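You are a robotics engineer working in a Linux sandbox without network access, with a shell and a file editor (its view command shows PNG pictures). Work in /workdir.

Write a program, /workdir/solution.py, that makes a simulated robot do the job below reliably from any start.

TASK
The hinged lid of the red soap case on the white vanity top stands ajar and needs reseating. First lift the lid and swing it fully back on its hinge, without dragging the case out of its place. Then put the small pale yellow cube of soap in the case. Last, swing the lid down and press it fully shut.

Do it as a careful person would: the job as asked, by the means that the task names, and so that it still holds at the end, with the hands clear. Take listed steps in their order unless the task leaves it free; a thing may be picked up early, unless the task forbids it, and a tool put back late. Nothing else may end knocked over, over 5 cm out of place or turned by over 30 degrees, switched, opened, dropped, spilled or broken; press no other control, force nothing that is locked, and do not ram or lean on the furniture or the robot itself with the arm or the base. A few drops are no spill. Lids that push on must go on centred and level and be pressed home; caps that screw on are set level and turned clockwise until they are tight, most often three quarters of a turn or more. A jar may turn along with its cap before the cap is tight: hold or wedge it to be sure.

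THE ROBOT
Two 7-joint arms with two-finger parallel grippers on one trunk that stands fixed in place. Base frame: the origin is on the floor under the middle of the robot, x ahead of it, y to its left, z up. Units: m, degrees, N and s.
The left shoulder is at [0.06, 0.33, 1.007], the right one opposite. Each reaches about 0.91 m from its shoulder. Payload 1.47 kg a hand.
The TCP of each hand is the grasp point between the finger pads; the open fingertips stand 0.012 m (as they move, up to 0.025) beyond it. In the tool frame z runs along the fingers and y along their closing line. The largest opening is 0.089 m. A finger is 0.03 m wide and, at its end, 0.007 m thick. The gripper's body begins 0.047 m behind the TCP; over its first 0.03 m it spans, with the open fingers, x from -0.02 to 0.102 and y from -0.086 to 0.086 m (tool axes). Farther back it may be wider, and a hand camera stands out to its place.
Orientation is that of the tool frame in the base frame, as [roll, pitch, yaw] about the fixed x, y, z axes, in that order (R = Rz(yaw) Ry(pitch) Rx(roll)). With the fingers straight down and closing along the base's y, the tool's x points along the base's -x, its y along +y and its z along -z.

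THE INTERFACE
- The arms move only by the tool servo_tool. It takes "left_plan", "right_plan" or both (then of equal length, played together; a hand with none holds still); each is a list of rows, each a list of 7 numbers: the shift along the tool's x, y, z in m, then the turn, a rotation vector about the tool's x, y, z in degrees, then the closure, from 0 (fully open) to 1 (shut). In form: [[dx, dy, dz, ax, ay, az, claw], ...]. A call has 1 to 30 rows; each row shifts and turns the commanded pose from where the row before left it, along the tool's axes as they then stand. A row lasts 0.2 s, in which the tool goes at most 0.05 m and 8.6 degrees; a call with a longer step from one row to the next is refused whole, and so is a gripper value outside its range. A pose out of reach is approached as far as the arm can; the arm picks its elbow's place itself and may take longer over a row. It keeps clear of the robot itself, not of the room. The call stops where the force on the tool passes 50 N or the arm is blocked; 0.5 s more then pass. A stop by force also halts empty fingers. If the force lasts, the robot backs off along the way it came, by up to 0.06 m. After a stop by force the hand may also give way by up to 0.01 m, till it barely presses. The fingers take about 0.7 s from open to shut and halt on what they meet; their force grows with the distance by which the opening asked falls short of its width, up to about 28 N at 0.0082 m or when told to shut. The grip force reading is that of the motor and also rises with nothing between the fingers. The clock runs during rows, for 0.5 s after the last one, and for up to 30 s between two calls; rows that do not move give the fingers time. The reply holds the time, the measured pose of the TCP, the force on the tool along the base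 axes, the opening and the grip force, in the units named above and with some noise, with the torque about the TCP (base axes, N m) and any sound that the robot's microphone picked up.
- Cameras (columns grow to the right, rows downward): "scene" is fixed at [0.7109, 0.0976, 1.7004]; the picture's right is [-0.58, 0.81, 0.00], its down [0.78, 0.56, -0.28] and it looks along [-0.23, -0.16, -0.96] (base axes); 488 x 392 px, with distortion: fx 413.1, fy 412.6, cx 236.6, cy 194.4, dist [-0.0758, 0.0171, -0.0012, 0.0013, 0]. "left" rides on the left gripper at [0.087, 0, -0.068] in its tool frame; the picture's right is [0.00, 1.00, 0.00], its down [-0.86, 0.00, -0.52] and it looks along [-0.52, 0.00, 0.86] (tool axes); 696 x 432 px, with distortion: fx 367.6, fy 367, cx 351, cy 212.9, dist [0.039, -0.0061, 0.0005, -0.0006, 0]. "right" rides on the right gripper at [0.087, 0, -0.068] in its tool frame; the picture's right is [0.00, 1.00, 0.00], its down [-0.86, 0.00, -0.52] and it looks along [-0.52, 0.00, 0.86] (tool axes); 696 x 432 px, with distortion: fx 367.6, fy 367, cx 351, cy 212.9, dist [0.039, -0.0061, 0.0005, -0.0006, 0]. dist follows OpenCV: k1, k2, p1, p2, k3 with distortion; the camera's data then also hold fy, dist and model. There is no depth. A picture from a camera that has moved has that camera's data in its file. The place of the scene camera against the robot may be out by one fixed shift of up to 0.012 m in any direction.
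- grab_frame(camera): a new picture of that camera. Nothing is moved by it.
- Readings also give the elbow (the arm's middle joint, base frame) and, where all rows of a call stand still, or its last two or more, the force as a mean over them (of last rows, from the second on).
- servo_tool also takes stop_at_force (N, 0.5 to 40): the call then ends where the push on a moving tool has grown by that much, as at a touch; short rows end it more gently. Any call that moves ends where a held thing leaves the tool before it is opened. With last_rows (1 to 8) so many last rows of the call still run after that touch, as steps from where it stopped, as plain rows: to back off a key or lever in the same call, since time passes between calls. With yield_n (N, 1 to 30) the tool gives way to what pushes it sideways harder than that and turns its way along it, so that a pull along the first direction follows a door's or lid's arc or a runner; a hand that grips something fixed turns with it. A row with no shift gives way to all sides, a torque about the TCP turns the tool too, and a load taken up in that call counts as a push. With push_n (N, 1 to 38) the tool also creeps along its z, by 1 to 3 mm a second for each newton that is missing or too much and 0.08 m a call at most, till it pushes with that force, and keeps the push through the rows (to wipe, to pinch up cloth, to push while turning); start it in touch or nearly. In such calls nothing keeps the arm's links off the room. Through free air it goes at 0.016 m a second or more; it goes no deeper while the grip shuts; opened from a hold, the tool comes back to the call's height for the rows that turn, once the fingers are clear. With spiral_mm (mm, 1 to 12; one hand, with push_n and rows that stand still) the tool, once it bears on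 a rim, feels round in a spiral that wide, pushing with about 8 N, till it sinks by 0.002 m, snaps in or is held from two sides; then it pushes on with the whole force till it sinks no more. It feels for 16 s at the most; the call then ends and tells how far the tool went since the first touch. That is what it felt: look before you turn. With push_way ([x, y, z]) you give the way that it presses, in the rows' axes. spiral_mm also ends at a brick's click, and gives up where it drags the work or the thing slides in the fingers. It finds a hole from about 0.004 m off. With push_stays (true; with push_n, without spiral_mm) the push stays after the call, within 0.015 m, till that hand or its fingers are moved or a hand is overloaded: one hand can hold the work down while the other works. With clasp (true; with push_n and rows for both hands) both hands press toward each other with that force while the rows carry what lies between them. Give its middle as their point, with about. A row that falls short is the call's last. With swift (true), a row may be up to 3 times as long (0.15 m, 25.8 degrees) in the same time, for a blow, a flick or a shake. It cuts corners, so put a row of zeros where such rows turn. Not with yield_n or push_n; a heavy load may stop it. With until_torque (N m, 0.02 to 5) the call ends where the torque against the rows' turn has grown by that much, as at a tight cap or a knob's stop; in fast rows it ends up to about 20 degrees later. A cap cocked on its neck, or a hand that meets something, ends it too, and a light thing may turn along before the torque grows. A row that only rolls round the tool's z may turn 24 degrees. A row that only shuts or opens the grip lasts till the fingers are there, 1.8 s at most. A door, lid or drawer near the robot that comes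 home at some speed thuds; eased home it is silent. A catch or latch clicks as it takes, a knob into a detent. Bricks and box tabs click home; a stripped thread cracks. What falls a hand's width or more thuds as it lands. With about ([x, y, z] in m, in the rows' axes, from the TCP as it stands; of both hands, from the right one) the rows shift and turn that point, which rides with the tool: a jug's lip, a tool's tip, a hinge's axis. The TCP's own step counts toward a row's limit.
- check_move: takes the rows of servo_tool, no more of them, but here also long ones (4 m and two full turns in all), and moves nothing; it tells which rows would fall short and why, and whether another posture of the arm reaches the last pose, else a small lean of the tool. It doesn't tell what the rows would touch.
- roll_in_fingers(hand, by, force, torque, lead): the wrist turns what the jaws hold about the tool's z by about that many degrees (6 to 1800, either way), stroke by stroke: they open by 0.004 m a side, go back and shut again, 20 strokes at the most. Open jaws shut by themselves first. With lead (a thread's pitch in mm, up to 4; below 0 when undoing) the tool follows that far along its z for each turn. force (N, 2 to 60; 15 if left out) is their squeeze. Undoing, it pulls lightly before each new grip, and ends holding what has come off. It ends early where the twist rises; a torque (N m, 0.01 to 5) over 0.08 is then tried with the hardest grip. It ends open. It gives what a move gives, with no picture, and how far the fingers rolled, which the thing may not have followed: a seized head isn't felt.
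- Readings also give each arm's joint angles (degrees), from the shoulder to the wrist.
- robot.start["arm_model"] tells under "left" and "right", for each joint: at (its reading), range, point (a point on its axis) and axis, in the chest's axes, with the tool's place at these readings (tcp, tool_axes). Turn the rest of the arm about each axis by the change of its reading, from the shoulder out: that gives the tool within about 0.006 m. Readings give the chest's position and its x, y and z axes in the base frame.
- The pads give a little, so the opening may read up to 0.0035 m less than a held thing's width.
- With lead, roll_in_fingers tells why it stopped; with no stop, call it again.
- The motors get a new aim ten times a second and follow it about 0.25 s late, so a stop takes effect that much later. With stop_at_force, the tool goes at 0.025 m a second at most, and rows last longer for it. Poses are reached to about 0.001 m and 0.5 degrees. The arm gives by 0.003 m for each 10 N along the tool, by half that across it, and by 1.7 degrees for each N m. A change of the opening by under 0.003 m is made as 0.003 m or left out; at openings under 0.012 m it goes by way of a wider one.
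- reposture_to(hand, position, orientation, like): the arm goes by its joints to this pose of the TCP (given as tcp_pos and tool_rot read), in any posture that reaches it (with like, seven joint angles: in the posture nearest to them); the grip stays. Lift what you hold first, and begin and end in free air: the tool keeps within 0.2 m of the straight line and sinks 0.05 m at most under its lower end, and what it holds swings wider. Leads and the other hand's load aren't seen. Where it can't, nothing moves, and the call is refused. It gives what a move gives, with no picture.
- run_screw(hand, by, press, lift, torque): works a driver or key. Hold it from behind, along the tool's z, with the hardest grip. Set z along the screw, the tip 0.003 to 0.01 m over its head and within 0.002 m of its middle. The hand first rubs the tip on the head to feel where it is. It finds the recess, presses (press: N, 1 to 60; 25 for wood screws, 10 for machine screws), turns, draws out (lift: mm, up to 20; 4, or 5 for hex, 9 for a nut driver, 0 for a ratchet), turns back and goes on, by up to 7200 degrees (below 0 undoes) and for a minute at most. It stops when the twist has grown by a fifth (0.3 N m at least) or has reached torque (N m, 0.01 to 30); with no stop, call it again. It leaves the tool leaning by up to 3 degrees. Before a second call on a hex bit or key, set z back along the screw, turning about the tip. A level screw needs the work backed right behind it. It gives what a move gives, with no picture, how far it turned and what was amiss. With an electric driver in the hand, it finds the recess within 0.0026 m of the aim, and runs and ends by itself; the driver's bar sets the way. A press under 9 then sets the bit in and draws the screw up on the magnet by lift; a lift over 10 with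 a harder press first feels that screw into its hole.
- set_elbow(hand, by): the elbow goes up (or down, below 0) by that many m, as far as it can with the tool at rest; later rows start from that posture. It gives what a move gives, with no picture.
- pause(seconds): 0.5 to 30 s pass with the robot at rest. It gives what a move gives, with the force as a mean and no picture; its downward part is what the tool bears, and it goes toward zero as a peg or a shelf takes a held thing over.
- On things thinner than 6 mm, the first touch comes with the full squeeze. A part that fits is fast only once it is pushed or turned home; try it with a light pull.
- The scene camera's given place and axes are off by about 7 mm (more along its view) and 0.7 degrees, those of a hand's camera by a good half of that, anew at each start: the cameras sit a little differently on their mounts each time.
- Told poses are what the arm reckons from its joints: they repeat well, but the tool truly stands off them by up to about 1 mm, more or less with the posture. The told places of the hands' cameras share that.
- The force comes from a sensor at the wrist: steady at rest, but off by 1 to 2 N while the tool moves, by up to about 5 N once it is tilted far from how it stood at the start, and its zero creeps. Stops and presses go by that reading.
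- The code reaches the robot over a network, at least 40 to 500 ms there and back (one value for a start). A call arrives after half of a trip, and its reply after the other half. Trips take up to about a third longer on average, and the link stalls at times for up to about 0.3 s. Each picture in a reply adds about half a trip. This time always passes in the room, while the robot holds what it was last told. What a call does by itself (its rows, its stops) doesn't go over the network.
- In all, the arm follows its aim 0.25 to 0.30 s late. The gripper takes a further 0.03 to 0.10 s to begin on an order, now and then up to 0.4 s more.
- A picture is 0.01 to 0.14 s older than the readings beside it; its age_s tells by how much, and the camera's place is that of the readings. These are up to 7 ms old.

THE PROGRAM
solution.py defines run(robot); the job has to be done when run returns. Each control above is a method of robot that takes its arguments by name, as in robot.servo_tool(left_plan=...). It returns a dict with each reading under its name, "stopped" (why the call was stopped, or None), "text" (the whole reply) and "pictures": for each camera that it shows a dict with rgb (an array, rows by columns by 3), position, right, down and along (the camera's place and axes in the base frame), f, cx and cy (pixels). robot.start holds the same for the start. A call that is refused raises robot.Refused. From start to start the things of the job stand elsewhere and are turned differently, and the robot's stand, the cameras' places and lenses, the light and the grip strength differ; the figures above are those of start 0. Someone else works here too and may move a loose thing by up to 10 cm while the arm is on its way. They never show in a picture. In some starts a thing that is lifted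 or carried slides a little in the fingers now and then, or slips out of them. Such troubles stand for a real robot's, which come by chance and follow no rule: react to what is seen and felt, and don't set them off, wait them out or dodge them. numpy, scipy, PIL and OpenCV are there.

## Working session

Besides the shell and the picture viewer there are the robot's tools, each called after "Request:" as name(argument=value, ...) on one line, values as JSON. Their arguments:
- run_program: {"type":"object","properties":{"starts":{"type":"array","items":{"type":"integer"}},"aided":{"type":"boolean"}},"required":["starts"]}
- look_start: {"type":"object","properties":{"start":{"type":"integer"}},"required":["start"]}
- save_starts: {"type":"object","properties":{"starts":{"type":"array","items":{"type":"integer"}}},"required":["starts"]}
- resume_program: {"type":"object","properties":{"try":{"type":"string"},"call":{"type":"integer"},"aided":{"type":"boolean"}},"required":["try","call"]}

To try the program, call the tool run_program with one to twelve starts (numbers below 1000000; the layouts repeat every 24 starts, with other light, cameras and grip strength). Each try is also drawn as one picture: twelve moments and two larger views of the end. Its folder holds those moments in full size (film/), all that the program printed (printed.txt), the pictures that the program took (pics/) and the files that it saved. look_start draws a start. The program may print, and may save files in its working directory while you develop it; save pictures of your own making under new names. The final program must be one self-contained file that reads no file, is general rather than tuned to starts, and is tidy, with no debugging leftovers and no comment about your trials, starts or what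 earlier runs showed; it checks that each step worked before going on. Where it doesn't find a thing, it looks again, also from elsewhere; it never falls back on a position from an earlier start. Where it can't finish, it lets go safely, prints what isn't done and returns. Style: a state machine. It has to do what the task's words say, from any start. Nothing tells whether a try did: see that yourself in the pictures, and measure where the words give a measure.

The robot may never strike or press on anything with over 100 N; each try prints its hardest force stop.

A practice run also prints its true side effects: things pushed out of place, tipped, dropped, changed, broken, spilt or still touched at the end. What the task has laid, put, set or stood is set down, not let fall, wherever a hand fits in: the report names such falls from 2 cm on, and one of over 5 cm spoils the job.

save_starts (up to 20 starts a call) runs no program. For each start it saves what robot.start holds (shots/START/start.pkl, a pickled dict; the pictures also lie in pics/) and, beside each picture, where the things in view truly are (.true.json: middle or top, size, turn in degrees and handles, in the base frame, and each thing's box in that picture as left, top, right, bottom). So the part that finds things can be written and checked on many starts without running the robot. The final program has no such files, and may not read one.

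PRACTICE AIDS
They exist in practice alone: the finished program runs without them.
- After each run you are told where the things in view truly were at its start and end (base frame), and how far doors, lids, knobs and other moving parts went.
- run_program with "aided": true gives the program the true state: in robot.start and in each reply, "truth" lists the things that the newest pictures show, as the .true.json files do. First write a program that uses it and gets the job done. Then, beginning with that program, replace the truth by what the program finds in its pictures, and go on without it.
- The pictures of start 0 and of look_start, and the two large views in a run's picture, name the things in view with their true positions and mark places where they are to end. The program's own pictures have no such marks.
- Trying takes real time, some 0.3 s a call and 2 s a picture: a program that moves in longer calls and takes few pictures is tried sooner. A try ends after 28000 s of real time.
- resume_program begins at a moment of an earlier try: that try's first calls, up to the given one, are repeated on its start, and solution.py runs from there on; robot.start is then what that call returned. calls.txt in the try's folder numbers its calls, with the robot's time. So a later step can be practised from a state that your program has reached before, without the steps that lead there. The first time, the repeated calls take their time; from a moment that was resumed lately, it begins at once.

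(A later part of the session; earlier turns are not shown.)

```bash
cd /workdir; ls; ls dev runs; cat dev/mk.sh; wc -l dev/p*.py; cat dev/p1_base.py dev/p2_things.py
```

```text
dev
pics
runs
shots
solution.py
start0
view
dev:
colours.py
dbg.py
dbg2.py
e1.py
e2.py
e3.py
e4.py
explib.py
geofit.py
handview.py
lib.py
mk.sh
mkworlds.py
p1_base.py
p2_things.py
p3_vision.py
p4_room.py
p5_plan.py
p6_task.py
t_case.py
t_col.py
t_cube.py
t_dbg.py
t_dbg2.py
t_log.py
t_map.py
t_ov.py
t_plan.py
t_shape.py
t_top.py
t_z.py
t_z2.py

runs:
003_start1
004_start1
005_start1
006_start1
007_start1
008_start1
009_start5
009_start6
010_start0
010_start1
010_start10
010_start11
010_start2
010_start3
010_start4
010_start5
010_start6
010_start7
010_start8
010_start9
011_start11
011_start12
011_start13
011_start14
011_start19
011_start20
011_start21
011_start22
011_start23
012_start1
013_start1
013_start19
014_start0
014_start14
014_start15
014_start2
014_start3
014_start4
014_start5
014_start6
015_start4
016_start4
017_start10
017_start16
017_start17
017_start2
017_start4
017_start7
017_start8
017_start9
#!/bin/bash
cd /workdir/dev; cat p[0-9]_*.py $@ > ../solution.py; python -m py_compile ../solution.py && rm -rf ../__pycache__ && wc -l ../solution.py
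  207 dev/p1_base.py
  129 dev/p2_things.py
  256 dev/p3_vision.py
   50 dev/p4_room.py
  238 dev/p5_plan.py
  426 dev/p6_task.py
 1306 total
from collections import Counter, namedtuple
from enum import Enum
from itertools import combinations, product

import cv2
import numpy as np
from scipy import ndimage
from scipy.spatial.distance import cdist
from scipy.spatial.transform import Rotation

UP = np.array([0.0, 0.0, 1.0])
SIDES = ("left", "right")

# The robot (m, degrees).
WRIST_BACK, WRIST_OFFSET, ARM_STRETCH, ARM_FOLDED, ROLL_LIMIT = 0.247, 0.076, 0.632, 0.24, 145.0
FULL_OPENING, FINGER_HALF_WIDTH, TIP_THICKNESS, TIP_TAPER = 0.089, 0.0155, 0.006, 0.3
CAMERA_PLACE = np.array([0.087, 0.0, -0.068])
CAMERA_AIM = np.array([-0.52, 0.0, 0.854])
MOUNT_PLAY = {"left": (0.003, 0.006), "right": (0.003, 0.006), "scene": (0.010, 0.012)}

# The case and the soap (m, degrees).
CASE_HALF_DEPTH, CASE_HALF_LENGTH, CASE_HEIGHT, CASE_CORNER, CASE_WALL = 0.034, 0.050, 0.032, 0.012, 0.003
LID_LENGTH, LID_THICKNESS, LID_STOP = 0.068, 0.010, 130.0
CUBE_WIDTH, CUBE_HEIGHT = 0.027, 0.024


class Setback(Exception):
    """A step did not work, and may be tried again after a new look."""


# ------------------------------------------------------------------ geometry

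def unit(v):
    return v / np.maximum(np.linalg.norm(v, axis=-1, keepdims=True), 1e-9)


def wrap(degrees, period=360.0):
    return (degrees + period / 2) % period - period / 2


def turn(axis, degrees):
    return Rotation.from_euler(axis, degrees, degrees=True).as_matrix()


def tool_frame(heading, tilt, roll=0.0):
    """Fingers leaning from straight down toward a heading; at roll 0 the camera rides on top."""
    return turn("ZYZ", np.stack(np.broadcast_arrays(heading, 180.0 - tilt, 180.0 + roll), -1))


def grid(*axes):
    """Every combination of the values, as one flat array for each axis."""
    return [values.ravel() for values in np.meshgrid(*axes, indexing="ij")]


def ranked(options):
    """Of pairs of a cost and an option, the options from the cheapest on."""
    return [option for _, option in sorted(options, key=lambda pair: pair[0])]


def line(a, b, step):
    """Evenly spaced points from a (left out) to b."""
    count = max(1, int(np.ceil(np.linalg.norm(b - a) / step)))
    return a + np.outer(np.arange(1, count + 1) / count, b - a)


# ------------------------------------------------------------------ the arms

def tip_depth(opening):
    """How far the fingertips stand beyond the TCP."""
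    return np.sqrt(0.055 ** 2 - (opening / 2 - 0.009) ** 2) - 0.030


def hand_balls(opening):
    """Balls (x, y, z, radius) that cover a hand, in its tool frame; the fingers come first."""
    tip, pad, balls = tip_depth(opening), opening / 2, []
    for y, z, radius in ((0.003, 0.003, 0.003), (0.003, 0.014, 0.003), (0.009, 0.0145, 0.003),
                         (0.006, 0.024, 0.006), (0.006, 0.032, 0.006), (0.007, 0.041, 0.007)):
        reach = FINGER_HALF_WIDTH - radius
        for x in np.linspace(-reach, reach, 5 if radius < 0.005 else 3):
            balls += [(x, s * (pad + y), tip - z, radius) for s in (-1, 1)]
    for s in (-1, 1):
        balls += [(0, s * (pad + y), tip - z, 0.013) for y, z in ((0.012, 0.052), (0.026, 0.064), (0.040, 0.071))]
        balls += [(x, s * 0.045, -0.056, 0.010) for x in (-0.016, 0.016)]
    for z, y, radius in ((-0.072, 0.028, 0.029), (-0.100, 0.024, 0.034), (-0.130, 0.016, 0.039)):
        balls += [(0, s * y, z, radius) for s in (-1, 0, 1)]
    balls += [(0.094, 0, -0.084, 0.022), (0.070, 0, -0.103, 0.010), (0.053, 0, -0.115, 0.010),
              (-0.043, 0, -0.102, 0.027), (0, 0, -0.168, 0.050), (0, 0, -0.210, 0.048), (0, 0, -0.250, 0.048)]
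    return np.array(balls)


FINGER_BALLS = 48


class Arm:
    """One arm: where it is, what it reaches and the room that it takes up."""

    def __init__(self, side, start):
        self.side = side
        self.shoulder = np.add(start["chest position"], start["arm_model"][side]["point"][0])
        self.read(start)
        self.resync()
        self.grip, self.idle_force = self.opening, self.force

    def read(self, reply):
        self.place = np.array(reply[self.side + "_tcp_pos"])
        self.frame = turn("xyz", reply[self.side + "_tool_rot"])
        self.force = np.array(reply[self.side + "_ft_force"])
        self.opening = reply[self.side + "_opening"]

    def resync(self):
        """Take the measured pose as the commanded one."""
        self.aim = (self.place, self.frame)

    @property
    def loaded(self):
        """Whether something keeps the fingers from closing as far as they are told to."""
        return 0 < self.grip < self.opening - 0.004 and self.opening < 0.04

    def heading(self, place):
        away = place - self.shoulder
        return np.degrees(np.arctan2(away[..., 1], away[..., 0]))

    def wrist(self, places, frames):
        """The wrist's centre, and the way from the tool's axis to it."""
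        axis = frames[..., 2]
        centre = places - WRIST_BACK * axis
        inward = self.shoulder - centre
        inward = unit(inward - np.sum(inward * axis, -1, keepdims=True) * axis)
        return centre + WRIST_OFFSET * inward, inward

    def spare_reach(self, places, frames):
        """How much further the arm could stretch or fold; below 0 where the pose is not to be had."""
        wrist, inward = self.wrist(places, frames)
        length = np.linalg.norm(wrist - self.shoulder, axis=-1)
        spare = np.minimum(ARM_STRETCH - length, length - ARM_FOLDED)
        rolled = -np.sum(inward * frames[..., 0], -1) < np.cos(np.radians(ROLL_LIMIT))
        return np.where(rolled, -1.0, spare)

    def within_reach(self, place, frame):
        """The place, drawn in toward the shoulder as far as need be."""
        inward = unit((self.shoulder - place) * [1, 1, 0])
        for _ in range(4):
            lack = np.linalg.norm(self.wrist(place, frame)[0] - self.shoulder) - ARM_STRETCH
            place = place + inward * max(lack, 0.0)
        return place

    def balls(self, places, frames, opening):
        """Centres and radii of the balls that cover the hand and the forearm."""
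        hand, wrist = hand_balls(opening), self.wrist(places, frames)[0][..., None, :]
        forearm = wrist + unit(self.shoulder - wrist) * np.array([0.0, 0.08, 0.16])[:, None]
        centres = places[..., None, :] + hand[:, :3] @ np.swapaxes(frames, -1, -2)
        return np.concatenate([centres, forearm], -2), np.r_[hand[:, 3], 0.07, 0.07, 0.07]

    def lean_and_twist(self, place, frame):
        """A frame as a lean from straight down, and the camera's turn from pointing outward."""
        axis = np.cross(-UP, frame[:, 2])
        lean = unit(axis) * np.arccos(np.clip(-frame[2, 2], -1, 1))
        camera = Rotation.from_rotvec(-lean).apply(frame[:, 0])
        heading = self.heading(place)
        return lean, heading + wrap(np.degrees(np.arctan2(camera[1], camera[0])) - heading)

    def route(self, start, goal, height, detour=0.0, haste=1.0):
        """Poses that rise to a height, cross over and sink to the goal, the camera turning round the far side."""
        (lean0, twist0), (lean1, twist1) = self.lean_and_twist(*start), self.lean_and_twist(*goal)
        tops = [np.r_[p[:2], max(p[2], height)] for p in (start[0], goal[0])]
        home = unit((self.shoulder * [1, 1.5, 1] - (tops[0] + tops[1]) / 2) * [1, 1, 0])
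        swing = abs(twist1 - twist0) + np.degrees(np.linalg.norm(lean1 - lean0))
        count = 1 + int(max(np.linalg.norm(tops[1] - tops[0]) + 2 * detour, 0.005 * swing) / 0.035)
        poses = [(p, start[1]) for p in line(start[0], tops[0], 0.03)]
        for t in np.arange(1, count + 1) / count:
            s = t ** (1 / haste)
            frame = Rotation.from_rotvec(lean0 + s * (lean1 - lean0)).as_matrix()
            place = tops[0] + t * (tops[1] - tops[0]) + home * detour * np.sin(np.pi * t)
            poses.append((place, frame @ tool_frame(twist0 + s * (twist1 - twist0), 0)))
        poses += [(p, goal[1]) for p in line(tops[1], goal[0], 0.03)]
        return [(self.within_reach(p, frame), frame) for p, frame in poses[:-1]] + [goal]

    def rows(self, poses, step, turn_step=8.0):
        """Rows of servo_tool through the poses, each with the pose that it ends at."""
        place, frame = self.aim
        claw, rows = float(np.clip(1 - self.grip / FULL_OPENING, 0, 1)), []
        for next_place, next_frame in poses:
            swing = Rotation.from_matrix(frame.T @ next_frame).as_rotvec(degrees=True)
            count = int(max(1, np.ceil(np.linalg.norm(next_place - place) / step), np.ceil(np.linalg.norm(swing) / turn_step)))
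            shift, swing = (next_place - place) / count, swing / count
            for _ in range(count):
                row = [float(v) for v in (*(frame.T @ shift), *swing, claw)]
                place, frame = place + shift, frame @ Rotation.from_rotvec(swing, degrees=True).as_matrix()
                rows.append((row, (place, frame)))
        return rows

    def viewpoint(self, target, tilt, roll, floor):
        """A pose that shows the target with all of the hand above a height, leaning on till it is in reach."""
        hand = hand_balls(FULL_OPENING)
        for lean in np.arange(tilt, 86, 5):
            frame = tool_frame(self.heading(target), lean, roll * np.sign(self.shoulder[1]))
            sight = unit(frame @ (CAMERA_AIM + [0.08, 0, 0]))
            lowest = np.min((hand[:, :3] - CAMERA_PLACE) @ frame[2] - hand[:, 3])
            camera = target + sight * (floor - lowest - target[2]) / min(sight[2], -0.4)
            place = camera - frame @ CAMERA_PLACE
            if self.spare_reach(place, frame) > 0.01:
                break
        return self.within_reach(place, frame), frame

    def rest(self):
        """A pose back from the vanity, from which the camera overlooks it."""
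        return self.shoulder * [1, 1.1, 1] + [0.35, 0.0, 0.23], tool_frame(-25 * np.sign(self.shoulder[1]), 65)


# ------------------------------------------------------------------ the things

def rounded_slab(half_x, half_y, flat_z, round_z, fillet):
    """Corners of a slab with rounded upright edges, one face of which has a fillet all round."""
    arc = np.radians(np.concatenate([np.linspace(0, 90, 5) + 90 * k for k in range(4)]))
    middles = np.repeat([(1, 1), (-1, 1), (-1, -1), (1, -1)], 5, 0) * (np.array([half_x, half_y]) - CASE_CORNER)
    inward = np.sign(flat_z - round_z) * fillet
    rings = [(0, flat_z)] + [(fillet * (1 - np.cos(t)), round_z + inward * (1 - np.sin(t))) for t in (0, 0.8, np.pi / 2)]
    return np.vstack([np.c_[middles + (CASE_CORNER - inset) * np.c_[np.cos(arc), np.sin(arc)], np.full(20, z)]
                      for inset, z in rings])


def box_corners(low, high):
    return np.array([(x, y, z) for x in (low[0], high[0]) for y in (low[1], high[1]) for z in (low[2], high[2])])


def box_distance(points, low, high):
    """Distance from a box, below 0 inside it."""
    beyond = np.maximum(np.subtract(low, points), np.subtract(points, high))
    return np.linalg.norm(np.maximum(beyond, 0), axis=-1) + np.minimum(beyond.max(-1), 0)


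class Thing:
    """Something that stands on the vanity. Its pose begins with the middle of its foot and its heading."""

    def __init__(self, pose):
        self.pose = np.array(pose, float)
        self.foot, self.heading = self.pose[:3], self.pose[3]
        self.axes = turn("z", self.heading)

    @property
    def middle(self):
        return np.vstack(self.parts()).mean(0)

    def shift_from(self, other):
        """How far its furthest corner lies from where the other has it."""
        return np.linalg.norm(self.parts()[0] - other.parts()[0], axis=1).max()

    def world(self, points):
        return self.foot + np.asarray(points) @ self.axes.T

    def local(self, points):
        return (points - self.foot) @ self.axes


class Case(Thing):
    """The soap case: x toward its front, y along the hinge. The pose ends with the lid's angle."""

    SEEN_WIDTH = 0.088
    HINGE = np.array([-CASE_HALF_DEPTH, 0.0, 0.033])
    TAB = ((LID_LENGTH - 0.005, -0.012, 0.0), (LID_LENGTH + 0.006, 0.012, 0.004))
    TUB_CORNERS = rounded_slab(CASE_HALF_DEPTH, CASE_HALF_LENGTH, CASE_HEIGHT, 0.0, 0.008)
    LID_CORNERS = rounded_slab(CASE_HALF_DEPTH, CASE_HALF_LENGTH, 0.003, LID_THICKNESS, 0.003) + [CASE_HALF_DEPTH, 0, 0]

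    @property
    def lid(self):
        return self.pose[4]

    def with_lid(self, angle):
        return Case([*self.pose[:4], angle])

    def lid_axes(self, angle):
        """Columns: away from the hinge, along it, and out of the lid's top."""
        return self.axes @ turn("y", -angle)

    def on_lid(self, points, angle):
        return self.world(self.HINGE) + np.asarray(points) @ self.lid_axes(angle).T

    def parts(self):
        return [self.world(self.TUB_CORNERS), self.on_lid(self.LID_CORNERS, self.lid),
                self.on_lid(box_corners(*self.TAB), self.lid)]

    @staticmethod
    def beyond_rim(local):
        """How far points in the case's own axes lie outside its outline, seen from above."""
        core = np.array([CASE_HALF_DEPTH, CASE_HALF_LENGTH]) - CASE_CORNER
        return box_distance(local[..., :2], -core, core) - CASE_CORNER

    def wall_distance(self, points):
        local = self.local(points)
        across = np.abs(self.beyond_rim(local) + CASE_WALL / 2) - CASE_WALL / 2
        return np.hypot(np.maximum(across, 0), np.maximum(local[..., 2] - CASE_HEIGHT, 0))

    def lid_distance(self, points, angle):
        local = (points - self.world(self.HINGE)) @ self.lid_axes(angle)
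        slab = box_distance(local, (0, -CASE_HALF_LENGTH, 0), (LID_LENGTH, CASE_HALF_LENGTH, LID_THICKNESS))
        return np.minimum(slab, box_distance(local, *self.TAB))

    def distance(self, points):
        return np.minimum(self.wall_distance(points), self.lid_distance(points, self.lid))

    def holds(self, points):
        """Which points lie in it or so close that no picture tells them from it."""
        local = self.local(points)
        return (self.beyond_rim(local) < 0.012) & (local[..., 2] < 0.09) | (self.lid_distance(points, self.lid) < 0.012)

    @staticmethod
    def paint(view):
        """Which pixels are red, and a shade that rises from there to the vanity top."""
        red, green, blue = np.moveaxis(view.rgb, -1, 0)
        rest = np.maximum(green, blue)
        mask = (red > 1.55 * rest + 6) & (np.abs(green - blue) < 0.25 * (red - rest) + 4)
        return mask, (rest - red) / 15


class Cube(Thing):
    """The cube of soap."""

    SEEN_WIDTH = 0.033
    BOX = ((-CUBE_WIDTH / 2, -CUBE_WIDTH / 2, 0.0), (CUBE_WIDTH / 2, CUBE_WIDTH / 2, CUBE_HEIGHT))

    def parts(self):
        return [self.world(box_corners(*self.BOX))]

    def distance(self, points):
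        return box_distance(self.local(points), *self.BOX)

    def holds(self, points):
        return self.distance(points) < 0.016

    @staticmethod
    def paint(view):
        """Which pixels are pale yellow, and a shade that rises from there to the vanity top."""
        red, green, blue = np.moveaxis(cv2.GaussianBlur(view.rgb, (0, 0), 0.8) / view.white, -1, 0)
        yellowness = (2 * green - red - blue) / (green + 0.03)
        mask = (yellowness > 0.09) & (yellowness < 0.36) & (red > 0.97 * green) & (blue > 0.4 * green) & (green > 0.2)
        return mask, -np.clip(yellowness, 0, 0.25) / 0.05
```

```bash
cd /workdir; cat dev/p3_vision.py dev/p4_room.py
```

```text
# ------------------------------------------------------------------ seeing

WORK_SPACE = ((0.3, -0.7, 0.6), (1.0, 0.7, 1.1))
CASE_LEEWAY = (0.05, 0.05, 0.05, 60, 40)
CASE_DRIFT = (0.01, 0.01, 0.0003, 10, 30)
CUBE_LEEWAY = (0.02, 0.02, 0.0005, 45)


class View:
    """A picture freed of distortion. `mount` is the shift and turn by which its camera sits off."""

    def __init__(self, camera, picture, mount):
        self.camera, self.mount = camera, mount
        self.position = np.array(picture["position"], float)
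        self.axes = np.array([picture[name] for name in ("right", "down", "along")], float)
        self.focal = np.array([picture["f"], picture.get("fy", picture["f"])], float)
        self.centre = np.array([picture["cx"], picture["cy"]], float)
        lens = np.r_[np.c_[np.diag(self.focal), self.centre], [UP]]
        rgb = cv2.undistort(np.asarray(picture["rgb"], np.float32), lens, np.array(picture.get("dist", np.zeros(5))))
        self.rgb = cv2.GaussianBlur(rgb, (0, 0), 0.6)
        self.white = self._white()
        self.greyness = (self.rgb / self.white).min(2) / ((self.rgb / self.white).max(2) + 0.15)

    def _white(self):
        """The colour of the vanity top: that of the brighter and greyer pixels."""
        pixels = self.rgb[::4, ::4].reshape(-1, 3) + 1
        pixels = pixels[pixels.min(1) >= np.percentile(pixels.min(1), 60)]
        tint = pixels[:, 2] / pixels[:, 1]
        return np.median(pixels[tint >= np.percentile(tint, 30)], 0)

    def depth(self, points):
        return (points - self.position) @ self.axes[2]

    def project(self, points, nudge=0.0):
        mount = self.mount + nudge
        local = (points - self.position) @ self.axes.T - mount[:3]
        local = local + np.cross(local, mount[3:])
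        return self.centre + self.focal * local[..., :2] / np.maximum(local[..., 2:], 1e-3)

    def ray(self, pixel):
        local = np.r_[(pixel - self.centre) / self.focal, 1.0]
        return self.position + self.mount[:3] @ self.axes, unit((local - np.cross(local, self.mount[3:])) @ self.axes)

    def sample(self, layer, points):
        """What a layer of the picture holds where the points show; 0 outside the picture."""
        column, row = np.moveaxis(np.rint(self.project(points)).astype(int), -1, 0)
        inside = (column >= 0) & (column < layer.shape[1]) & (row >= 0) & (row < layer.shape[0])
        return np.where(inside, layer[row * inside, column * inside], 0)

    def bare_top(self, top):
        """The pixels that show wide, even stretches of white, such as the vanity top at its height."""
        light = np.log(cv2.GaussianBlur(self.rgb / self.white, (0, 0), 1.3) + 0.08)
        tint = np.abs(light - light.mean(2, keepdims=True)).max(2)
        ridges = np.abs(cv2.Laplacian(light, cv2.CV_32F, ksize=3).mean(2))
        slopes = np.hypot(*np.gradient(light.mean(2)))
        even = (tint < 0.075) & (light.mean(2) > -0.9) & (slopes < 0.02) & (ridges < 0.012 + 4 * np.median(ridges))
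        disc = cv2.getStructuringElement(cv2.MORPH_ELLIPSE, (9, 9))
        labels = cv2.connectedComponents(cv2.erode(even.astype(np.uint8), disc), connectivity=4)[1]
        rows, columns = np.indices(even.shape)
        fall = -(np.dstack([columns, rows]) - self.centre) / self.focal @ self.axes[:2, 2] - self.axes[2, 2]
        ground = ((self.position[2] - top) / self.focal[0]) ** 2 / np.maximum(fall, 0.3) ** 3
        wide = np.bincount(labels.ravel(), ground.ravel()) > 0.004
        return cv2.dilate((wide[labels] & (labels > 0)).astype(np.uint8), disc) > 0

    def silhouette(self, thing):
        mask = np.zeros(self.rgb.shape[:2], np.uint8)
        for part in thing.parts():
            if self.depth(part).min() > 0.02:
                cv2.fillConvexPoly(mask, cv2.convexHull(np.rint(self.project(part)).astype(np.int32)), 1)
        return mask > 0


class Patch:
    """A patch of a thing's colour in one view."""

    def __init__(self, view, contour, shade):
        self.view, self.contour, self.shade = view, contour[:, 0].astype(float), shade
        moments = cv2.moments(contour)
        self.origin, self.sight = view.ray(np.array([moments["m10"], moments["m01"]]) / moments["m00"])
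        self.spread = np.sqrt(moments["m00"]) / view.focal[0] * (self.sight @ view.axes[2]) ** 1.5

    @classmethod
    def all_in(cls, views, kind):
        patches = []
        for view in views:
            mask, shade = kind.paint(view)
            mask = cv2.morphologyEx(mask.astype(np.uint8), cv2.MORPH_CLOSE, np.ones((3, 3)))
            mask = cv2.morphologyEx(mask, cv2.MORPH_OPEN, np.ones((3, 3)))
            contours = cv2.findContours(mask, cv2.RETR_EXTERNAL, cv2.CHAIN_APPROX_NONE)[0]
            patches += [cls(view, contour, shade) for contour in contours if cv2.contourArea(contour) > 50]
        return patches

    def could_be(self, kind, point):
        """Whether it lies where, and is as large as, such a thing at that point would show."""
        reach = (point - self.origin) @ self.sight
        off = np.linalg.norm(self.origin + reach * self.sight - point)
        return off < 0.4 * kind.SEEN_WIDTH + 0.015 * reach and 0.6 < self.spread * reach / kind.SEEN_WIDTH < 1.45

    def at_height(self, height):
        return self.origin + self.sight * (height - self.origin[2]) / min(self.sight[2], -0.05)

    def lies_on(self, thing):
        covered = ndimage.maximum_filter(self.view.silhouette(thing), 21)
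        return covered[tuple(self.contour.astype(int).T[::-1])].mean() > 0.5

    def outline(self):
        """Where it borders on the vanity top, to a fraction of a pixel."""
        smooth = ndimage.gaussian_filter1d(self.contour, 2, axis=0, mode="wrap")
        outward = unit(np.roll(smooth, -1, 0) - np.roll(smooth, 1, 0))[:, ::-1] * [-1, 1]
        steps = np.arange(-3.5, 4.6, 0.5)
        across = smooth[:, None] + outward[:, None] * steps[:, None]
        shade = ndimage.map_coordinates(self.shade, [across[..., 1], across[..., 0]], order=1)
        rise = np.gradient(shade, axis=1)
        rise = np.maximum(rise - 0.5 * rise.max(1, keepdims=True), 0) + 1e-9
        points = smooth + outward * (rise @ steps / rise.sum(1) + 0.6)[:, None]
        beyond = ndimage.map_coordinates(self.view.greyness, [across[:, -1, 1], across[:, -1, 0]], order=1)
        points = points[(shade[:, -2:].mean(1) - shade[:, :2].mean(1) > 1) & (beyond > 0.55)]
        return points[::1 + len(points) // 150]


def crossing(patches):
    """The point nearest to the patches' lines of sight."""
    across = [np.eye(3) - np.outer(patch.sight, patch.sight) for patch in patches]
    return np.linalg.solve(sum(across) + 1e-9 * np.eye(3), sum(a @ p.origin for a, p in zip(across, patches)))


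def showing(patches, kind, point):
    """Of each view, the largest patch that could be such a thing at that point."""
    fitting = sorted((p for p in patches if p.could_be(kind, point)), key=lambda p: p.spread)
    return list({patch.view: patch for patch in fitting}.values())


Fit = namedtuple("Fit", "thing explained doubt mount_changes")


def misfit(pixels, sizes, points):
    """For outline points: their distance from the projected parts, and the edge that is nearest."""
    found, first = [], 0
    for size in sizes:
        start = first + cv2.convexHull(pixels[first:first + size].astype(np.float32), returnPoints=False)[:, 0]
        end, first = np.roll(start, -1), first + size
        normals = unit(pixels[end] - pixels[start])[:, ::-1] * [1, -1]
        distances = points @ normals.T - np.sum(pixels[start] * normals, 1)
        edge = distances.argmax(1)
        found.append(np.c_[distances.max(1), start[edge], end[edge], normals[edge]])
    found = np.array(found)
    found = found[found[..., 0].argmin(0), np.arange(len(points))]
    start, end = found[:, 1].astype(int), found[:, 2].astype(int)
    edge = pixels[end] - pixels[start]
    share = np.clip(np.sum((points - pixels[start]) * edge, 1) / (np.sum(edge * edge, 1) + 1e-9), 0, 1)
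    return found[:, 0], start, end, share, found[:, 3:]


def fit(guess, outlines, leeway, calibrate=False, rounds=10):
    """Move a thing, within its leeway, till its silhouettes lie on the outlines, each a view and its points.

    With `calibrate` the cameras' mounts may give too.
    """
    kind, count = type(guess), len(guess.pose)
    mounts = {view.camera: view.mount for view, _ in outlines if calibrate}
    slots = {camera: slice(count + 6 * k, count + 6 * k + 6) for k, camera in enumerate(mounts)}
    stiffness = np.concatenate([leeway] + [np.repeat(MOUNT_PLAY[camera], 3) for camera in mounts]) ** -2.0
    spent = np.concatenate([np.zeros(count), *mounts.values()])
    change, step = np.zeros(len(spent)), 1e-5
    for tolerance in np.geomspace(8.0, 1.0, rounds):
        pose = guess.pose + change[:count]
        parts = kind(pose).parts()
        corners, sizes = np.vstack(parts), [len(part) for part in parts]
        moved = np.array([np.vstack(kind(pose + nudge).parts()) for nudge in step * np.eye(count)])
        normal, pull, misses = np.diag(stiffness), -stiffness * (spent + change), []
        for view, points in outlines:
            nudge = change[slots[view.camera]] if calibrate else 0.0
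            pixels = view.project(corners, nudge)
            miss, start, end, share, normals = misfit(pixels, sizes, points)
            rates = np.zeros((len(change), *pixels.shape))
            rates[:count] = view.project(moved, nudge) - pixels
            if calibrate:
                rates[slots[view.camera]] = [view.project(corners, nudge + d) - pixels for d in step * np.eye(6)]
            slope = np.sum((rates[:, start] + share[:, None] * (rates[:, end] - rates[:, start])) * normals, -1) / step
            weight = 8 / len(points) / (1 + (miss / tolerance) ** 2)
            normal += (slope * weight) @ slope.T
            pull += (slope * weight) @ miss
            misses.append(miss)
        change += np.linalg.solve(normal, pull)
    return Fit(kind(guess.pose + change[:count]), np.mean(np.exp(-(np.concatenate(misses or [[np.inf]]) / 2.0) ** 2)),
               np.sqrt(np.diag(np.linalg.inv(normal)))[:count], {c: change[slot] for c, slot in slots.items()})


def outlines_of(patches):
    traced = [(patch.view, patch.outline()) for patch in patches]
    return [(view, points) for view, points in traced if len(points) >= 15]


def sightings(patches, kind, points):
    """Groups of patches that could be one such thing at one of the points, the largest group first."""
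    groups = []
    for group in sorted((showing(patches, kind, point) for point in points), key=len, reverse=True):
        if len(group) >= 2 and not any(set(group) & set(other) for other in groups):
            groups.append(group)
    return groups


def case_sightings(views):
    patches = Patch.all_in(views, Case)
    points = [crossing(pair) for pair in combinations(patches, 2) if pair[0].sight @ pair[1].sight < 0.98]
    points = [point for point in points if box_distance(point, *WORK_SPACE) < 0]
    return [group for group in sightings(patches, Case, points) if len(group) >= 3]


def locate_case(views):
    """The fit of the case and of the cameras' mounts to the views, or None if they do not show it."""
    for group in case_sightings(views)[:3]:
        outlines, middle = outlines_of(group), crossing(group)
        if len(outlines) < 3:
            continue
        guesses = [Case([*(middle - Case([0, 0, 0, heading, lid]).middle), heading, lid])
                   for heading, lid in product(range(0, 360, 45), (5, 35, 80, 125))]
        rough = max((fit(guess, outlines, CASE_LEEWAY, True, 6) for guess in guesses), key=lambda f: f.explained)
        found = fit(rough.thing, outlines, CASE_LEEWAY, True, 12)
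        if found.explained > 0.65:
            return found
    return None


def locate_cubes(views, top):
    """What could be the cube on a top at that height, the likeliest first."""
    patches, found = Patch.all_in(views, Cube), []
    for group in sightings(patches, Cube, [patch.at_height(top + CUBE_HEIGHT / 2) for patch in patches]):
        outlines = outlines_of(group)
        middle = np.mean([patch.at_height(top + CUBE_HEIGHT / 2) for patch in group], 0)
        if len(outlines) >= 2 and box_distance(middle, *WORK_SPACE) < 0:
            fits = [fit(Cube([*middle[:2], top, heading]), outlines, CUBE_LEEWAY) for heading in (0, 30, 60)]
            best = max(fits, key=lambda f: f.explained)
            found.append((-len(outlines) * best.explained, best))
    return ranked(found)


def outlines_on(thing, views):
    """The outlines in views that should show a thing about where it was."""
    return outlines_of([patch for patch in Patch.all_in(views, type(thing)) if patch.lies_on(thing)])


def shows_cube(view, cube):
    """Whether the view has the cube's colour all over the core of where it should be."""
    core = cube.world(np.transpose(grid(*[np.linspace(-0.007, 0.007, 3)] * 3)) + CUBE_HEIGHT / 2 * UP)
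    return view.sample(Cube.paint(view)[0], core).mean() > 0.8


def shows_soap_inside(views, case):
    """Whether two views or more show something like the cube lying on the floor of the case."""
    patches = Patch.all_in(views, Cube)
    points = [patch.at_height(case.foot[2] + CASE_WALL + 0.7 * CUBE_HEIGHT) for patch in patches]
    inside = [point for point in points if case.beyond_rim(case.local(point)) < -0.01]
    return any(crossing(group)[2] < case.foot[2] + CASE_HEIGHT + 0.005 for group in sightings(patches, Cube, inside))


class Clutter:
    """The room that other things take up: all that no picture shows to be free."""

    CELL, TALLEST = 0.006, 0.24

    def __init__(self, top):
        self.top, self.origin = top, np.array([0.36, -0.66, top])
        shape = np.ceil(np.array([0.66, 1.32, self.TALLEST]) / self.CELL).astype(int)
        self.cells = (self.origin + self.CELL * np.moveaxis(np.indices(shape), 0, -1)).astype(np.float32)
        self.free = np.zeros(shape, bool)
        self.looks, self.bare = np.zeros(shape[:2]), np.zeros(shape[:2])
        self.room, self.front = np.zeros(shape), self.origin[0]

    def add(self, view, things):
        """Clear what the view sees through on the way to the bare top or to one of the things."""
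        bare = view.bare_top(self.top)
        self.looks += view.sample(view.rgb.max(2) > 0.2 * view.white.max(), self.cells[:, :, 0])
        self.bare += view.sample(bare, self.cells[:, :, 0])
        sight = np.where(bare, np.inf, 0.0)
        for thing in things:
            shown = ndimage.binary_dilation(thing.paint(view)[0] & view.silhouette(thing), iterations=5)
            sight[shown & ~bare] = view.depth(thing.middle)
        unknown = ~self.free
        depth = view.depth(self.cells[unknown])
        self.free[unknown] = (depth > 0.02) & (depth < view.sample(sight, self.cells[unknown]))

    def settle(self, things):
        """Keep what stands on the vanity, other than the things, and measure the room round it."""
        labels, _ = ndimage.label(ndimage.binary_opening((self.bare > 0.6 * self.looks) & (self.bare > 1), iterations=2))
        widest = labels == 1 + np.bincount(labels.ravel(), minlength=2)[1:].argmax()
        front = np.percentile([row.argmax() for row in widest.T if row.any()] or [0], 25)
        taken = ~self.free
        taken[:int(front)] = False
        self.front = self.origin[0] + self.CELL * front
        for thing in things:
            taken[taken] = ~thing.holds(self.cells[taken])
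        taken &= ndimage.binary_dilation(taken[:, :, 1], iterations=3)[..., None]
        for level in range(1, taken.shape[2]):
            taken[:, :, level] &= ndimage.binary_dilation(ndimage.binary_opening(taken[:, :, level - 1], np.ones((2, 2))))
        self.taken = taken
        self.room = ndimage.distance_transform_edt(~self.taken, self.CELL)

    def distance(self, points):
        """How far points are from the clutter."""
        index = (points - self.origin) / self.CELL
        inside = np.clip(index, 0, np.array(self.room.shape) - 1)
        room = ndimage.map_coordinates(self.room, np.moveaxis(inside, -1, 0), order=1)
        return np.hypot(room, self.CELL * np.linalg.norm(index - inside, axis=-1))
```

```bash
cd /workdir; cat dev/p5_plan.py
```

```text
# ------------------------------------------------------------------ planning

HOVER = 0.07
LANDING = 0.007
GRIP_OPENING, HOLD_OPENING, RELEASE_OPENING = 0.047, 0.014, 0.034


class Action(namedtuple("Action", "cost arm frame places opening", defaults=[0.0])):
    """One hand's part in a step: it keeps its frame, and goes through the places."""

    def poses(self, places):
        return [(place, self.frame) for place in places]

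    def moved(self, before, after):
        """The same action for a thing that stands a little differently."""
        return self._replace(places=after.world(before.local(self.places)))

    def is_like(self, other):
        return self.arm is other.arm and np.abs(self.frame - other.frame).max() < 0.2


def strain(margin, ample):
    """0 while a margin is ample, rising to 1 as it runs out, and endless once it is gone."""
    return np.where(margin < 0, np.inf, np.maximum(1 - margin / ample, 0) ** 2)


def cheapest(cost, count):
    order = np.argsort(cost)[:count]
    return order[np.isfinite(cost[order])]


def way_in(places, frames):
    """Places on the way to these: down from above, and then along the fingers."""
    back = -HOVER * frames[..., 2]
    return np.stack([places + back + 0.04 * UP, places + back, places + back / 2], -2)


def tip_toward(frames, direction, opening=0.0):
    """From the TCP to the part of the fingertips' end that stands out furthest in a direction."""
    leads = np.sum(frames[..., :2] * np.asarray(direction)[..., None], -2)
    local = np.clip(leads * 10, -1, 1) * [FINGER_HALF_WIDTH, TIP_THICKNESS]
    return np.sum(frames[..., :2] * local[..., None, :], -1) + tip_depth(opening) * frames[..., 2]


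class Planner:
    """Finds ways for the hands that are in reach and keep clear of everything else."""

    def __init__(self, arms, case, clutter):
        self.arms, self.case, self.clutter = arms, case, clutter

    def clearance(self, arm, poses):
        """For each pose, the room between the arm and all else: clutter, top, case and other arm."""
        places, frames = (np.array(part) for part in zip(*poses))
        centres, radii = arm.balls(places, frames, max(arm.grip, arm.opening * arm.loaded))
        if arm.loaded:
            centres = np.concatenate([centres, (places + 0.02 * frames[..., 2])[:, None]], 1)
            radii = np.r_[radii, 0.018]
        other = self.arms[arm is self.arms[0]]
        others, other_radii = other.balls(other.place, other.frame, other.opening)
        room = [self.clutter.distance(centres), centres[..., 2] - self.clutter.top,
                (cdist(centres.reshape(-1, 3), others) - other_radii).min(1).reshape(centres.shape[:2])]
        if self.case:
            room.append(self.case.distance(centres))
        return (np.min(room, 0) - radii).min(1)

    def routes(self, arm, start, goal):
        """Routes between two poses that keep clear of all else, the best first."""
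        high, found = max(start[0][2], goal[0][2]), []
        ends = self.clearance(arm, [start, goal]).min()
        for height, detour, haste in product((0.0, *(high + np.array([0, 0.03, 0.06, 0.11, 0.18]))),
                                             (0.0, 0.07, -0.07, 0.16), (0.5, 1.0, 2.0)):
            poses = arm.route(start, goal, height, detour, haste)
            places, room = np.array([place for place, _ in poses]), self.clearance(arm, poses)
            if room.min() > min(0.012, ends - 0.004):
                cost = np.sum(np.maximum(1 - room / 0.04, 0) ** 2) + 0.1 * len(poses) + 3 * abs(detour)
                if arm.loaded:
                    cost += 20 * places[:, 2].max() + 100 * max(self.clutter.front + 0.03 - places[:, 0].min(), 0)
                found.append((cost + 0.05 * (haste != 1), poses))
        return ranked(found)

    def reach_cost(self, arm, places, frames):
        return strain(arm.spare_reach(places, frames[:, None]).min(1), 0.04)

    def room_cost(self, centres, radii, *things):
        """For balls by (choice, pose, ball): how close they come to the clutter, the top and other things."""
        cost = 2 * strain((self.clutter.distance(centres) - radii).min((1, 2)), 0.025)
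        cost += strain((centres[..., 2] - radii - self.clutter.top)[..., FINGER_BALLS:].min((1, 2)) - 0.005, 0.015)
        for thing in things:
            cost += strain((thing.distance(centres) - radii).min((1, 2)) - 0.001, 0.010)
        return cost

    def holds(self, arm, angles):
        """Ways to pin the case down, with the underside of the shut fingertips across its rim."""
        case = self.case
        rim = np.array([(0.0325, 0.024), (0.0325, 0.036), (0.0295, 0.0455), (0.020, 0.0485), (0.010, 0.0485)])
        slides = np.array([-0.010, -0.007, -0.003, 0.003, 0.007, 0.010])
        heading, tilt, roll, pitch = grid(np.arange(0, 360, 15), (12, 25, 37, 48, 57, 65), (-90, 90), (-15, 0, 15))
        frames = tool_frame(heading, tilt, roll) @ turn("y", pitch)
        choice, side, spot, slide = grid(np.flatnonzero(arm.spare_reach(case.middle, frames) > -0.07),
                                         (-1, 1), range(len(rim)), slides)
        frames, tilt, pitch = frames[choice], tilt[choice], pitch[choice]
        width, length = grid(np.linspace(-0.015, 0.015, 13), np.linspace(0, 1, 5))
        length = np.outer(np.where(tilt > 50, 0.014, 0.0), length)
        under = -np.sign(frames[:, 2, 1:2]) * (TIP_THICKNESS + TIP_TAPER * length)
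        soles = np.stack(np.broadcast_arrays(width, under, tip_depth(0.0) - length), -1) @ np.swapaxes(frames, 1, 2)
        touch = case.world(np.c_[rim[spot, 0], rim[spot, 1] * side, np.full(len(spot), CASE_HEIGHT)])
        touch += slide[:, None] * frames[..., 0] - soles.mean(1)
        soles = case.local(touch[:, None] + soles)
        beyond = case.beyond_rim(soles)
        across = np.minimum(-0.001 - beyond.min(1), beyond.max(1) + 0.002)
        touch[:, 2] += CASE_HEIGHT - np.where(np.abs(beyond + CASE_WALL / 2) < 0.002, soles[..., 2], CASE_HEIGHT).min(1)
        above = touch + LANDING * UP
        places = np.concatenate([way_in(above, frames), above[:, None], touch[:, None]], 1)
        cost = 2 * strain(across - 0.0025, 0.005) + self.reach_cost(arm, places[:, 2:], frames)
        cost += (tilt / 130) ** 2 + (pitch / 35) ** 2
        lid = np.where(np.isfinite(cost), 1.0, -1.0)
        for stages, lids in ((slice(2, 4), [min(angles)]), (slice(0, 4), [max(angles)]), (slice(4, 5), angles[1:-1:2])):
            able = lid > 0.001
            centres, radii = arm.balls(places[able, stages], frames[able, None], 0.0)
            for angle in lids:
                lid[able] = np.minimum(lid[able], (case.lid_distance(centres, angle) - radii).min((1, 2)))
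        cost += 2 * strain(lid - 0.001, 0.006)
        able = np.isfinite(cost)
        cost[able] += self.room_cost(*arm.balls(places[able], frames[able, None], 0.0))
        alike = cost.reshape(-1, len(slides) * len(rim))
        best = alike.argmin(1) + np.arange(len(alike)) * alike.shape[1]
        return [Action(cost[k], arm, frames[k], places[k]) for k in best[cheapest(cost[best], 200)]]

    def swings(self, arm, angles, opening):
        """Ways to push the lid through the angles: with the side of the shut fingers, or the pad of an open one."""
        case, way = self.case, np.sign(angles[-1] - angles[0])
        pitch, lean, roll, along, gap = grid(np.arange(-20, 51, 10) if way > 0 else np.arange(-35, 36, 10),
                                             np.arange(-45, 46, 15), (-90, 90) if opening else (0, 180),
                                             (-0.033, 0.0, 0.033), (0.007, 0.012))
        upright = tool_frame(case.heading + 180, pitch)
        down, push = upright[..., 2], way * upright[..., 0]
        frames = upright @ turn("XZ", np.c_[lean, roll])
        nose = tip_toward(frames, push + down, opening) - push * (TIP_THICKNESS + opening / 2) * bool(opening)
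        edge = np.array([LID_LENGTH, 0, LID_THICKNESS * (way < 0)]) + np.outer(along, (0, 1, 0))
        path = []
        for angle in angles:
            outward = case.lid_axes(angle)[:, 0]
            facing = np.minimum(push @ outward, 0)[:, None]
            overlap = (0.012 + 0.009 * facing ** 2) * np.where(facing < 0, down, -outward)
            path.append(case.on_lid(edge, angle) + overlap - nose)
        before = path[0] - push * gap[:, None]
        after = path[-1] - 0.014 * way * case.lid_axes(angles[-1])[:, 2]
        places = np.concatenate([way_in(before, frames), np.stack([before, *path, after], 1),
                                 way_in(after, frames)[:, ::-1]], 1)
        leverage = np.sqrt(1 - np.minimum(push @ case.lid_axes(angles[0])[:, 0], 0) ** 2)
        cost = 2 * strain(leverage - 0.2, 0.45) + self.reach_cost(arm, places[:, 2:-2], frames) + (lean / 110) ** 2
        able = np.isfinite(cost)
        centres, radii = arm.balls(places[able], frames[able, None], opening)
        lids = [angles[0]] * 4 + list(angles) + [angles[-1]] * 4
        lid = np.stack([case.lid_distance(centres[:, k], angle) for k, angle in enumerate(lids)], 1) - radii
        ahead = np.sum((centres[:, 4, :FINGER_BALLS] - (path[0] + nose)[able, None]) * push[able, None], -1)
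        lid[:, 4:-4, :FINGER_BALLS] += (ahead < 0.01)[:, None]
        cost[able] += strain(lid.min((1, 2)) - 0.003, 0.007) + self.room_cost(centres, radii)
        cost[able] += strain((case.wall_distance(centres) - radii).min((1, 2)) - 0.002, 0.006)
        best = cost.reshape(-1, 2).argmin(1) + np.arange(0, len(cost), 2)
        return [Action(cost[k], arm, frames[k], places[k], opening) for k in best[cheapest(cost[best], 50)]]

    def hold_and_swing(self, angles):
        """Pairs of a hold and a swing that leave each other room, each with its cost."""
        pairs = []
        for holder, swinger in (self.arms, self.arms[::-1]):
            holds = self.holds(holder, angles)
            if not holds:
                continue
            held, radii = holder.balls(np.array([h.places[-1] for h in holds]), np.array([h.frame for h in holds]), 0.0)
            some = np.r_[0:FINGER_BALLS:5, FINGER_BALLS:len(radii)]
            held, radii = held[:, some].reshape(-1, 3), radii[some]
            for swing in self.swings(swinger, angles, 0.0) + self.swings(swinger, angles, FULL_OPENING):
                swept = swinger.balls(swing.places[1::2], swing.frame, swing.opening)[0][:, some]
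                gaps = cdist(held, swept.reshape(-1, 3)).reshape(len(holds), len(radii), -1, len(radii)).min(2)
                gaps = (gaps - radii - radii[:, None]).min((1, 2))
                cost = swing.cost + np.array([h.cost for h in holds]) + 2 * strain(gaps - 0.005, 0.035)
                pairs += [(cost[k], (holds[k], swing)) for k in cheapest(cost, 3)]
        return pairs

    def presses(self):
        """Ways to ease the lid down with the shut fingertips on its top, near the front."""
        case, found = self.case, []
        heading, tilt, roll = grid(np.arange(0, 360, 15), (0, 10, 20, 30, 40), (-90, 0, 90, 180))
        frames, path = tool_frame(heading, tilt, roll), []
        angles = np.linspace(case.lid + 14, 7, 6)
        for angle in angles:
            normal = case.lid_axes(angle)[:, 2]
            stands_out = (tip_toward(frames, -normal) - tip_toward(frames, -UP)) @ normal
            path.append(case.on_lid((0.056, 0, LID_THICKNESS), angle) - tip_toward(frames, -UP) - stands_out[:, None] * normal)
        places = np.concatenate([way_in(path[0], frames), np.stack(path, 1)], 1)
        overhang = np.where(tilt == 0, np.abs(frames[..., 0] @ case.axes[:, 0]), 0)
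        for arm in self.arms:
            centres, radii = arm.balls(places, frames[:, None], 0.0)
            lid = np.min([case.lid_distance(centres[:, k], min(angle, case.lid)) for k, angle in enumerate([90] * 3 + list(angles))], 0)
            cost = self.reach_cost(arm, places[:, 2:], frames) + self.room_cost(centres, radii) + (tilt / 60) ** 2
            cost += strain((lid - radii)[:, FINGER_BALLS:].min(1) - 0.002, 0.015) + 0.3 * overhang
            found += [Action(cost[k], arm, frames[k], places[k]) for k in cheapest(cost, 10)]
        return found

    def picks(self, arm, cube):
        """Ways to take the cube by two of its sides and lift it."""
        heading, tilt = grid(cube.heading + np.arange(0, 360, 90), np.arange(-45, 46, 7.5))
        frames = tool_frame(heading, tilt)
        tip_height = np.maximum(0.008, 0.005 + FINGER_HALF_WIDTH * np.abs(np.sin(np.radians(tilt))))
        past_middle = (CUBE_HEIGHT / 2 - tip_height) / np.cos(np.radians(tilt))
        grasp = cube.middle + (past_middle - tip_depth(CUBE_WIDTH))[:, None] * frames[..., 2]
        near = grasp - 0.032 * frames[..., 2]
        places = np.concatenate([way_in(near, frames), np.stack([near, grasp, grasp + 0.04 * UP], 1)], 1)
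        cost = self.reach_cost(arm, places[:, 2:], frames) + (tilt / 70) ** 2
        cost += self.room_cost(*arm.balls(places, frames[:, None], GRIP_OPENING), self.case)
        return [Action(cost[k], arm, frames[k], places[k], GRIP_OPENING) for k in cheapest(cost, 30)]

    def puts(self, pick, cube):
        """Ways to set the cube down in the case after that pick."""
        case, arm, frame, offset = self.case, pick.arm, pick.frame, cube.foot - pick.places[-2]
        swivel, tip, front, along = grid(np.arange(0, 360, 15), (-15, 0, 15), (-0.011, -0.005, 0, 0.005, 0.011), (-0.022, -0.011, 0, 0.011, 0.022))
        turns = turn("z", swivel) @ Rotation.from_rotvec(np.outer(tip, frame[:, 1]), degrees=True).as_matrix()
        frames = turns @ frame
        feet = case.world(np.c_[front, along, CASE_WALL + CUBE_WIDTH / 2 * np.sin(np.radians(np.abs(tip)))])
        corners = feet[:, None] + (cube.parts()[0] - cube.foot) @ np.swapaxes(turns, 1, 2)
        inside = -CASE_WALL - case.beyond_rim(case.local(corners)).max(1)
        places = (feet - turns @ offset)[:, None] + np.outer((0.047, 0.025, 0.008, 0.0), UP)
        cost = strain(inside - 0.002, 0.008) + self.reach_cost(arm, places, frames) + (tip / 20) ** 2
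        able = np.isfinite(cost)
        cost[able] += self.room_cost(*arm.balls(places[able], frames[able, None], RELEASE_OPENING), case)
        return [Action(cost[k], arm, frames[k], places[k], HOLD_OPENING) for k in cheapest(cost, 8)]

    def pick_and_put(self, cube):
        """Pairs of a pick and a put, each with its cost."""
        pairs = []
        for pick in sorted((pick for arm in self.arms for pick in self.picks(arm, cube)), key=lambda pick: pick.cost):
            if len(pairs) >= 8 and pick.cost > min(cost for cost, _ in pairs):
                break
            pairs += [(pick.cost + put.cost, (pick, put)) for put in self.puts(pick, cube)[:1]]
        return pairs
```

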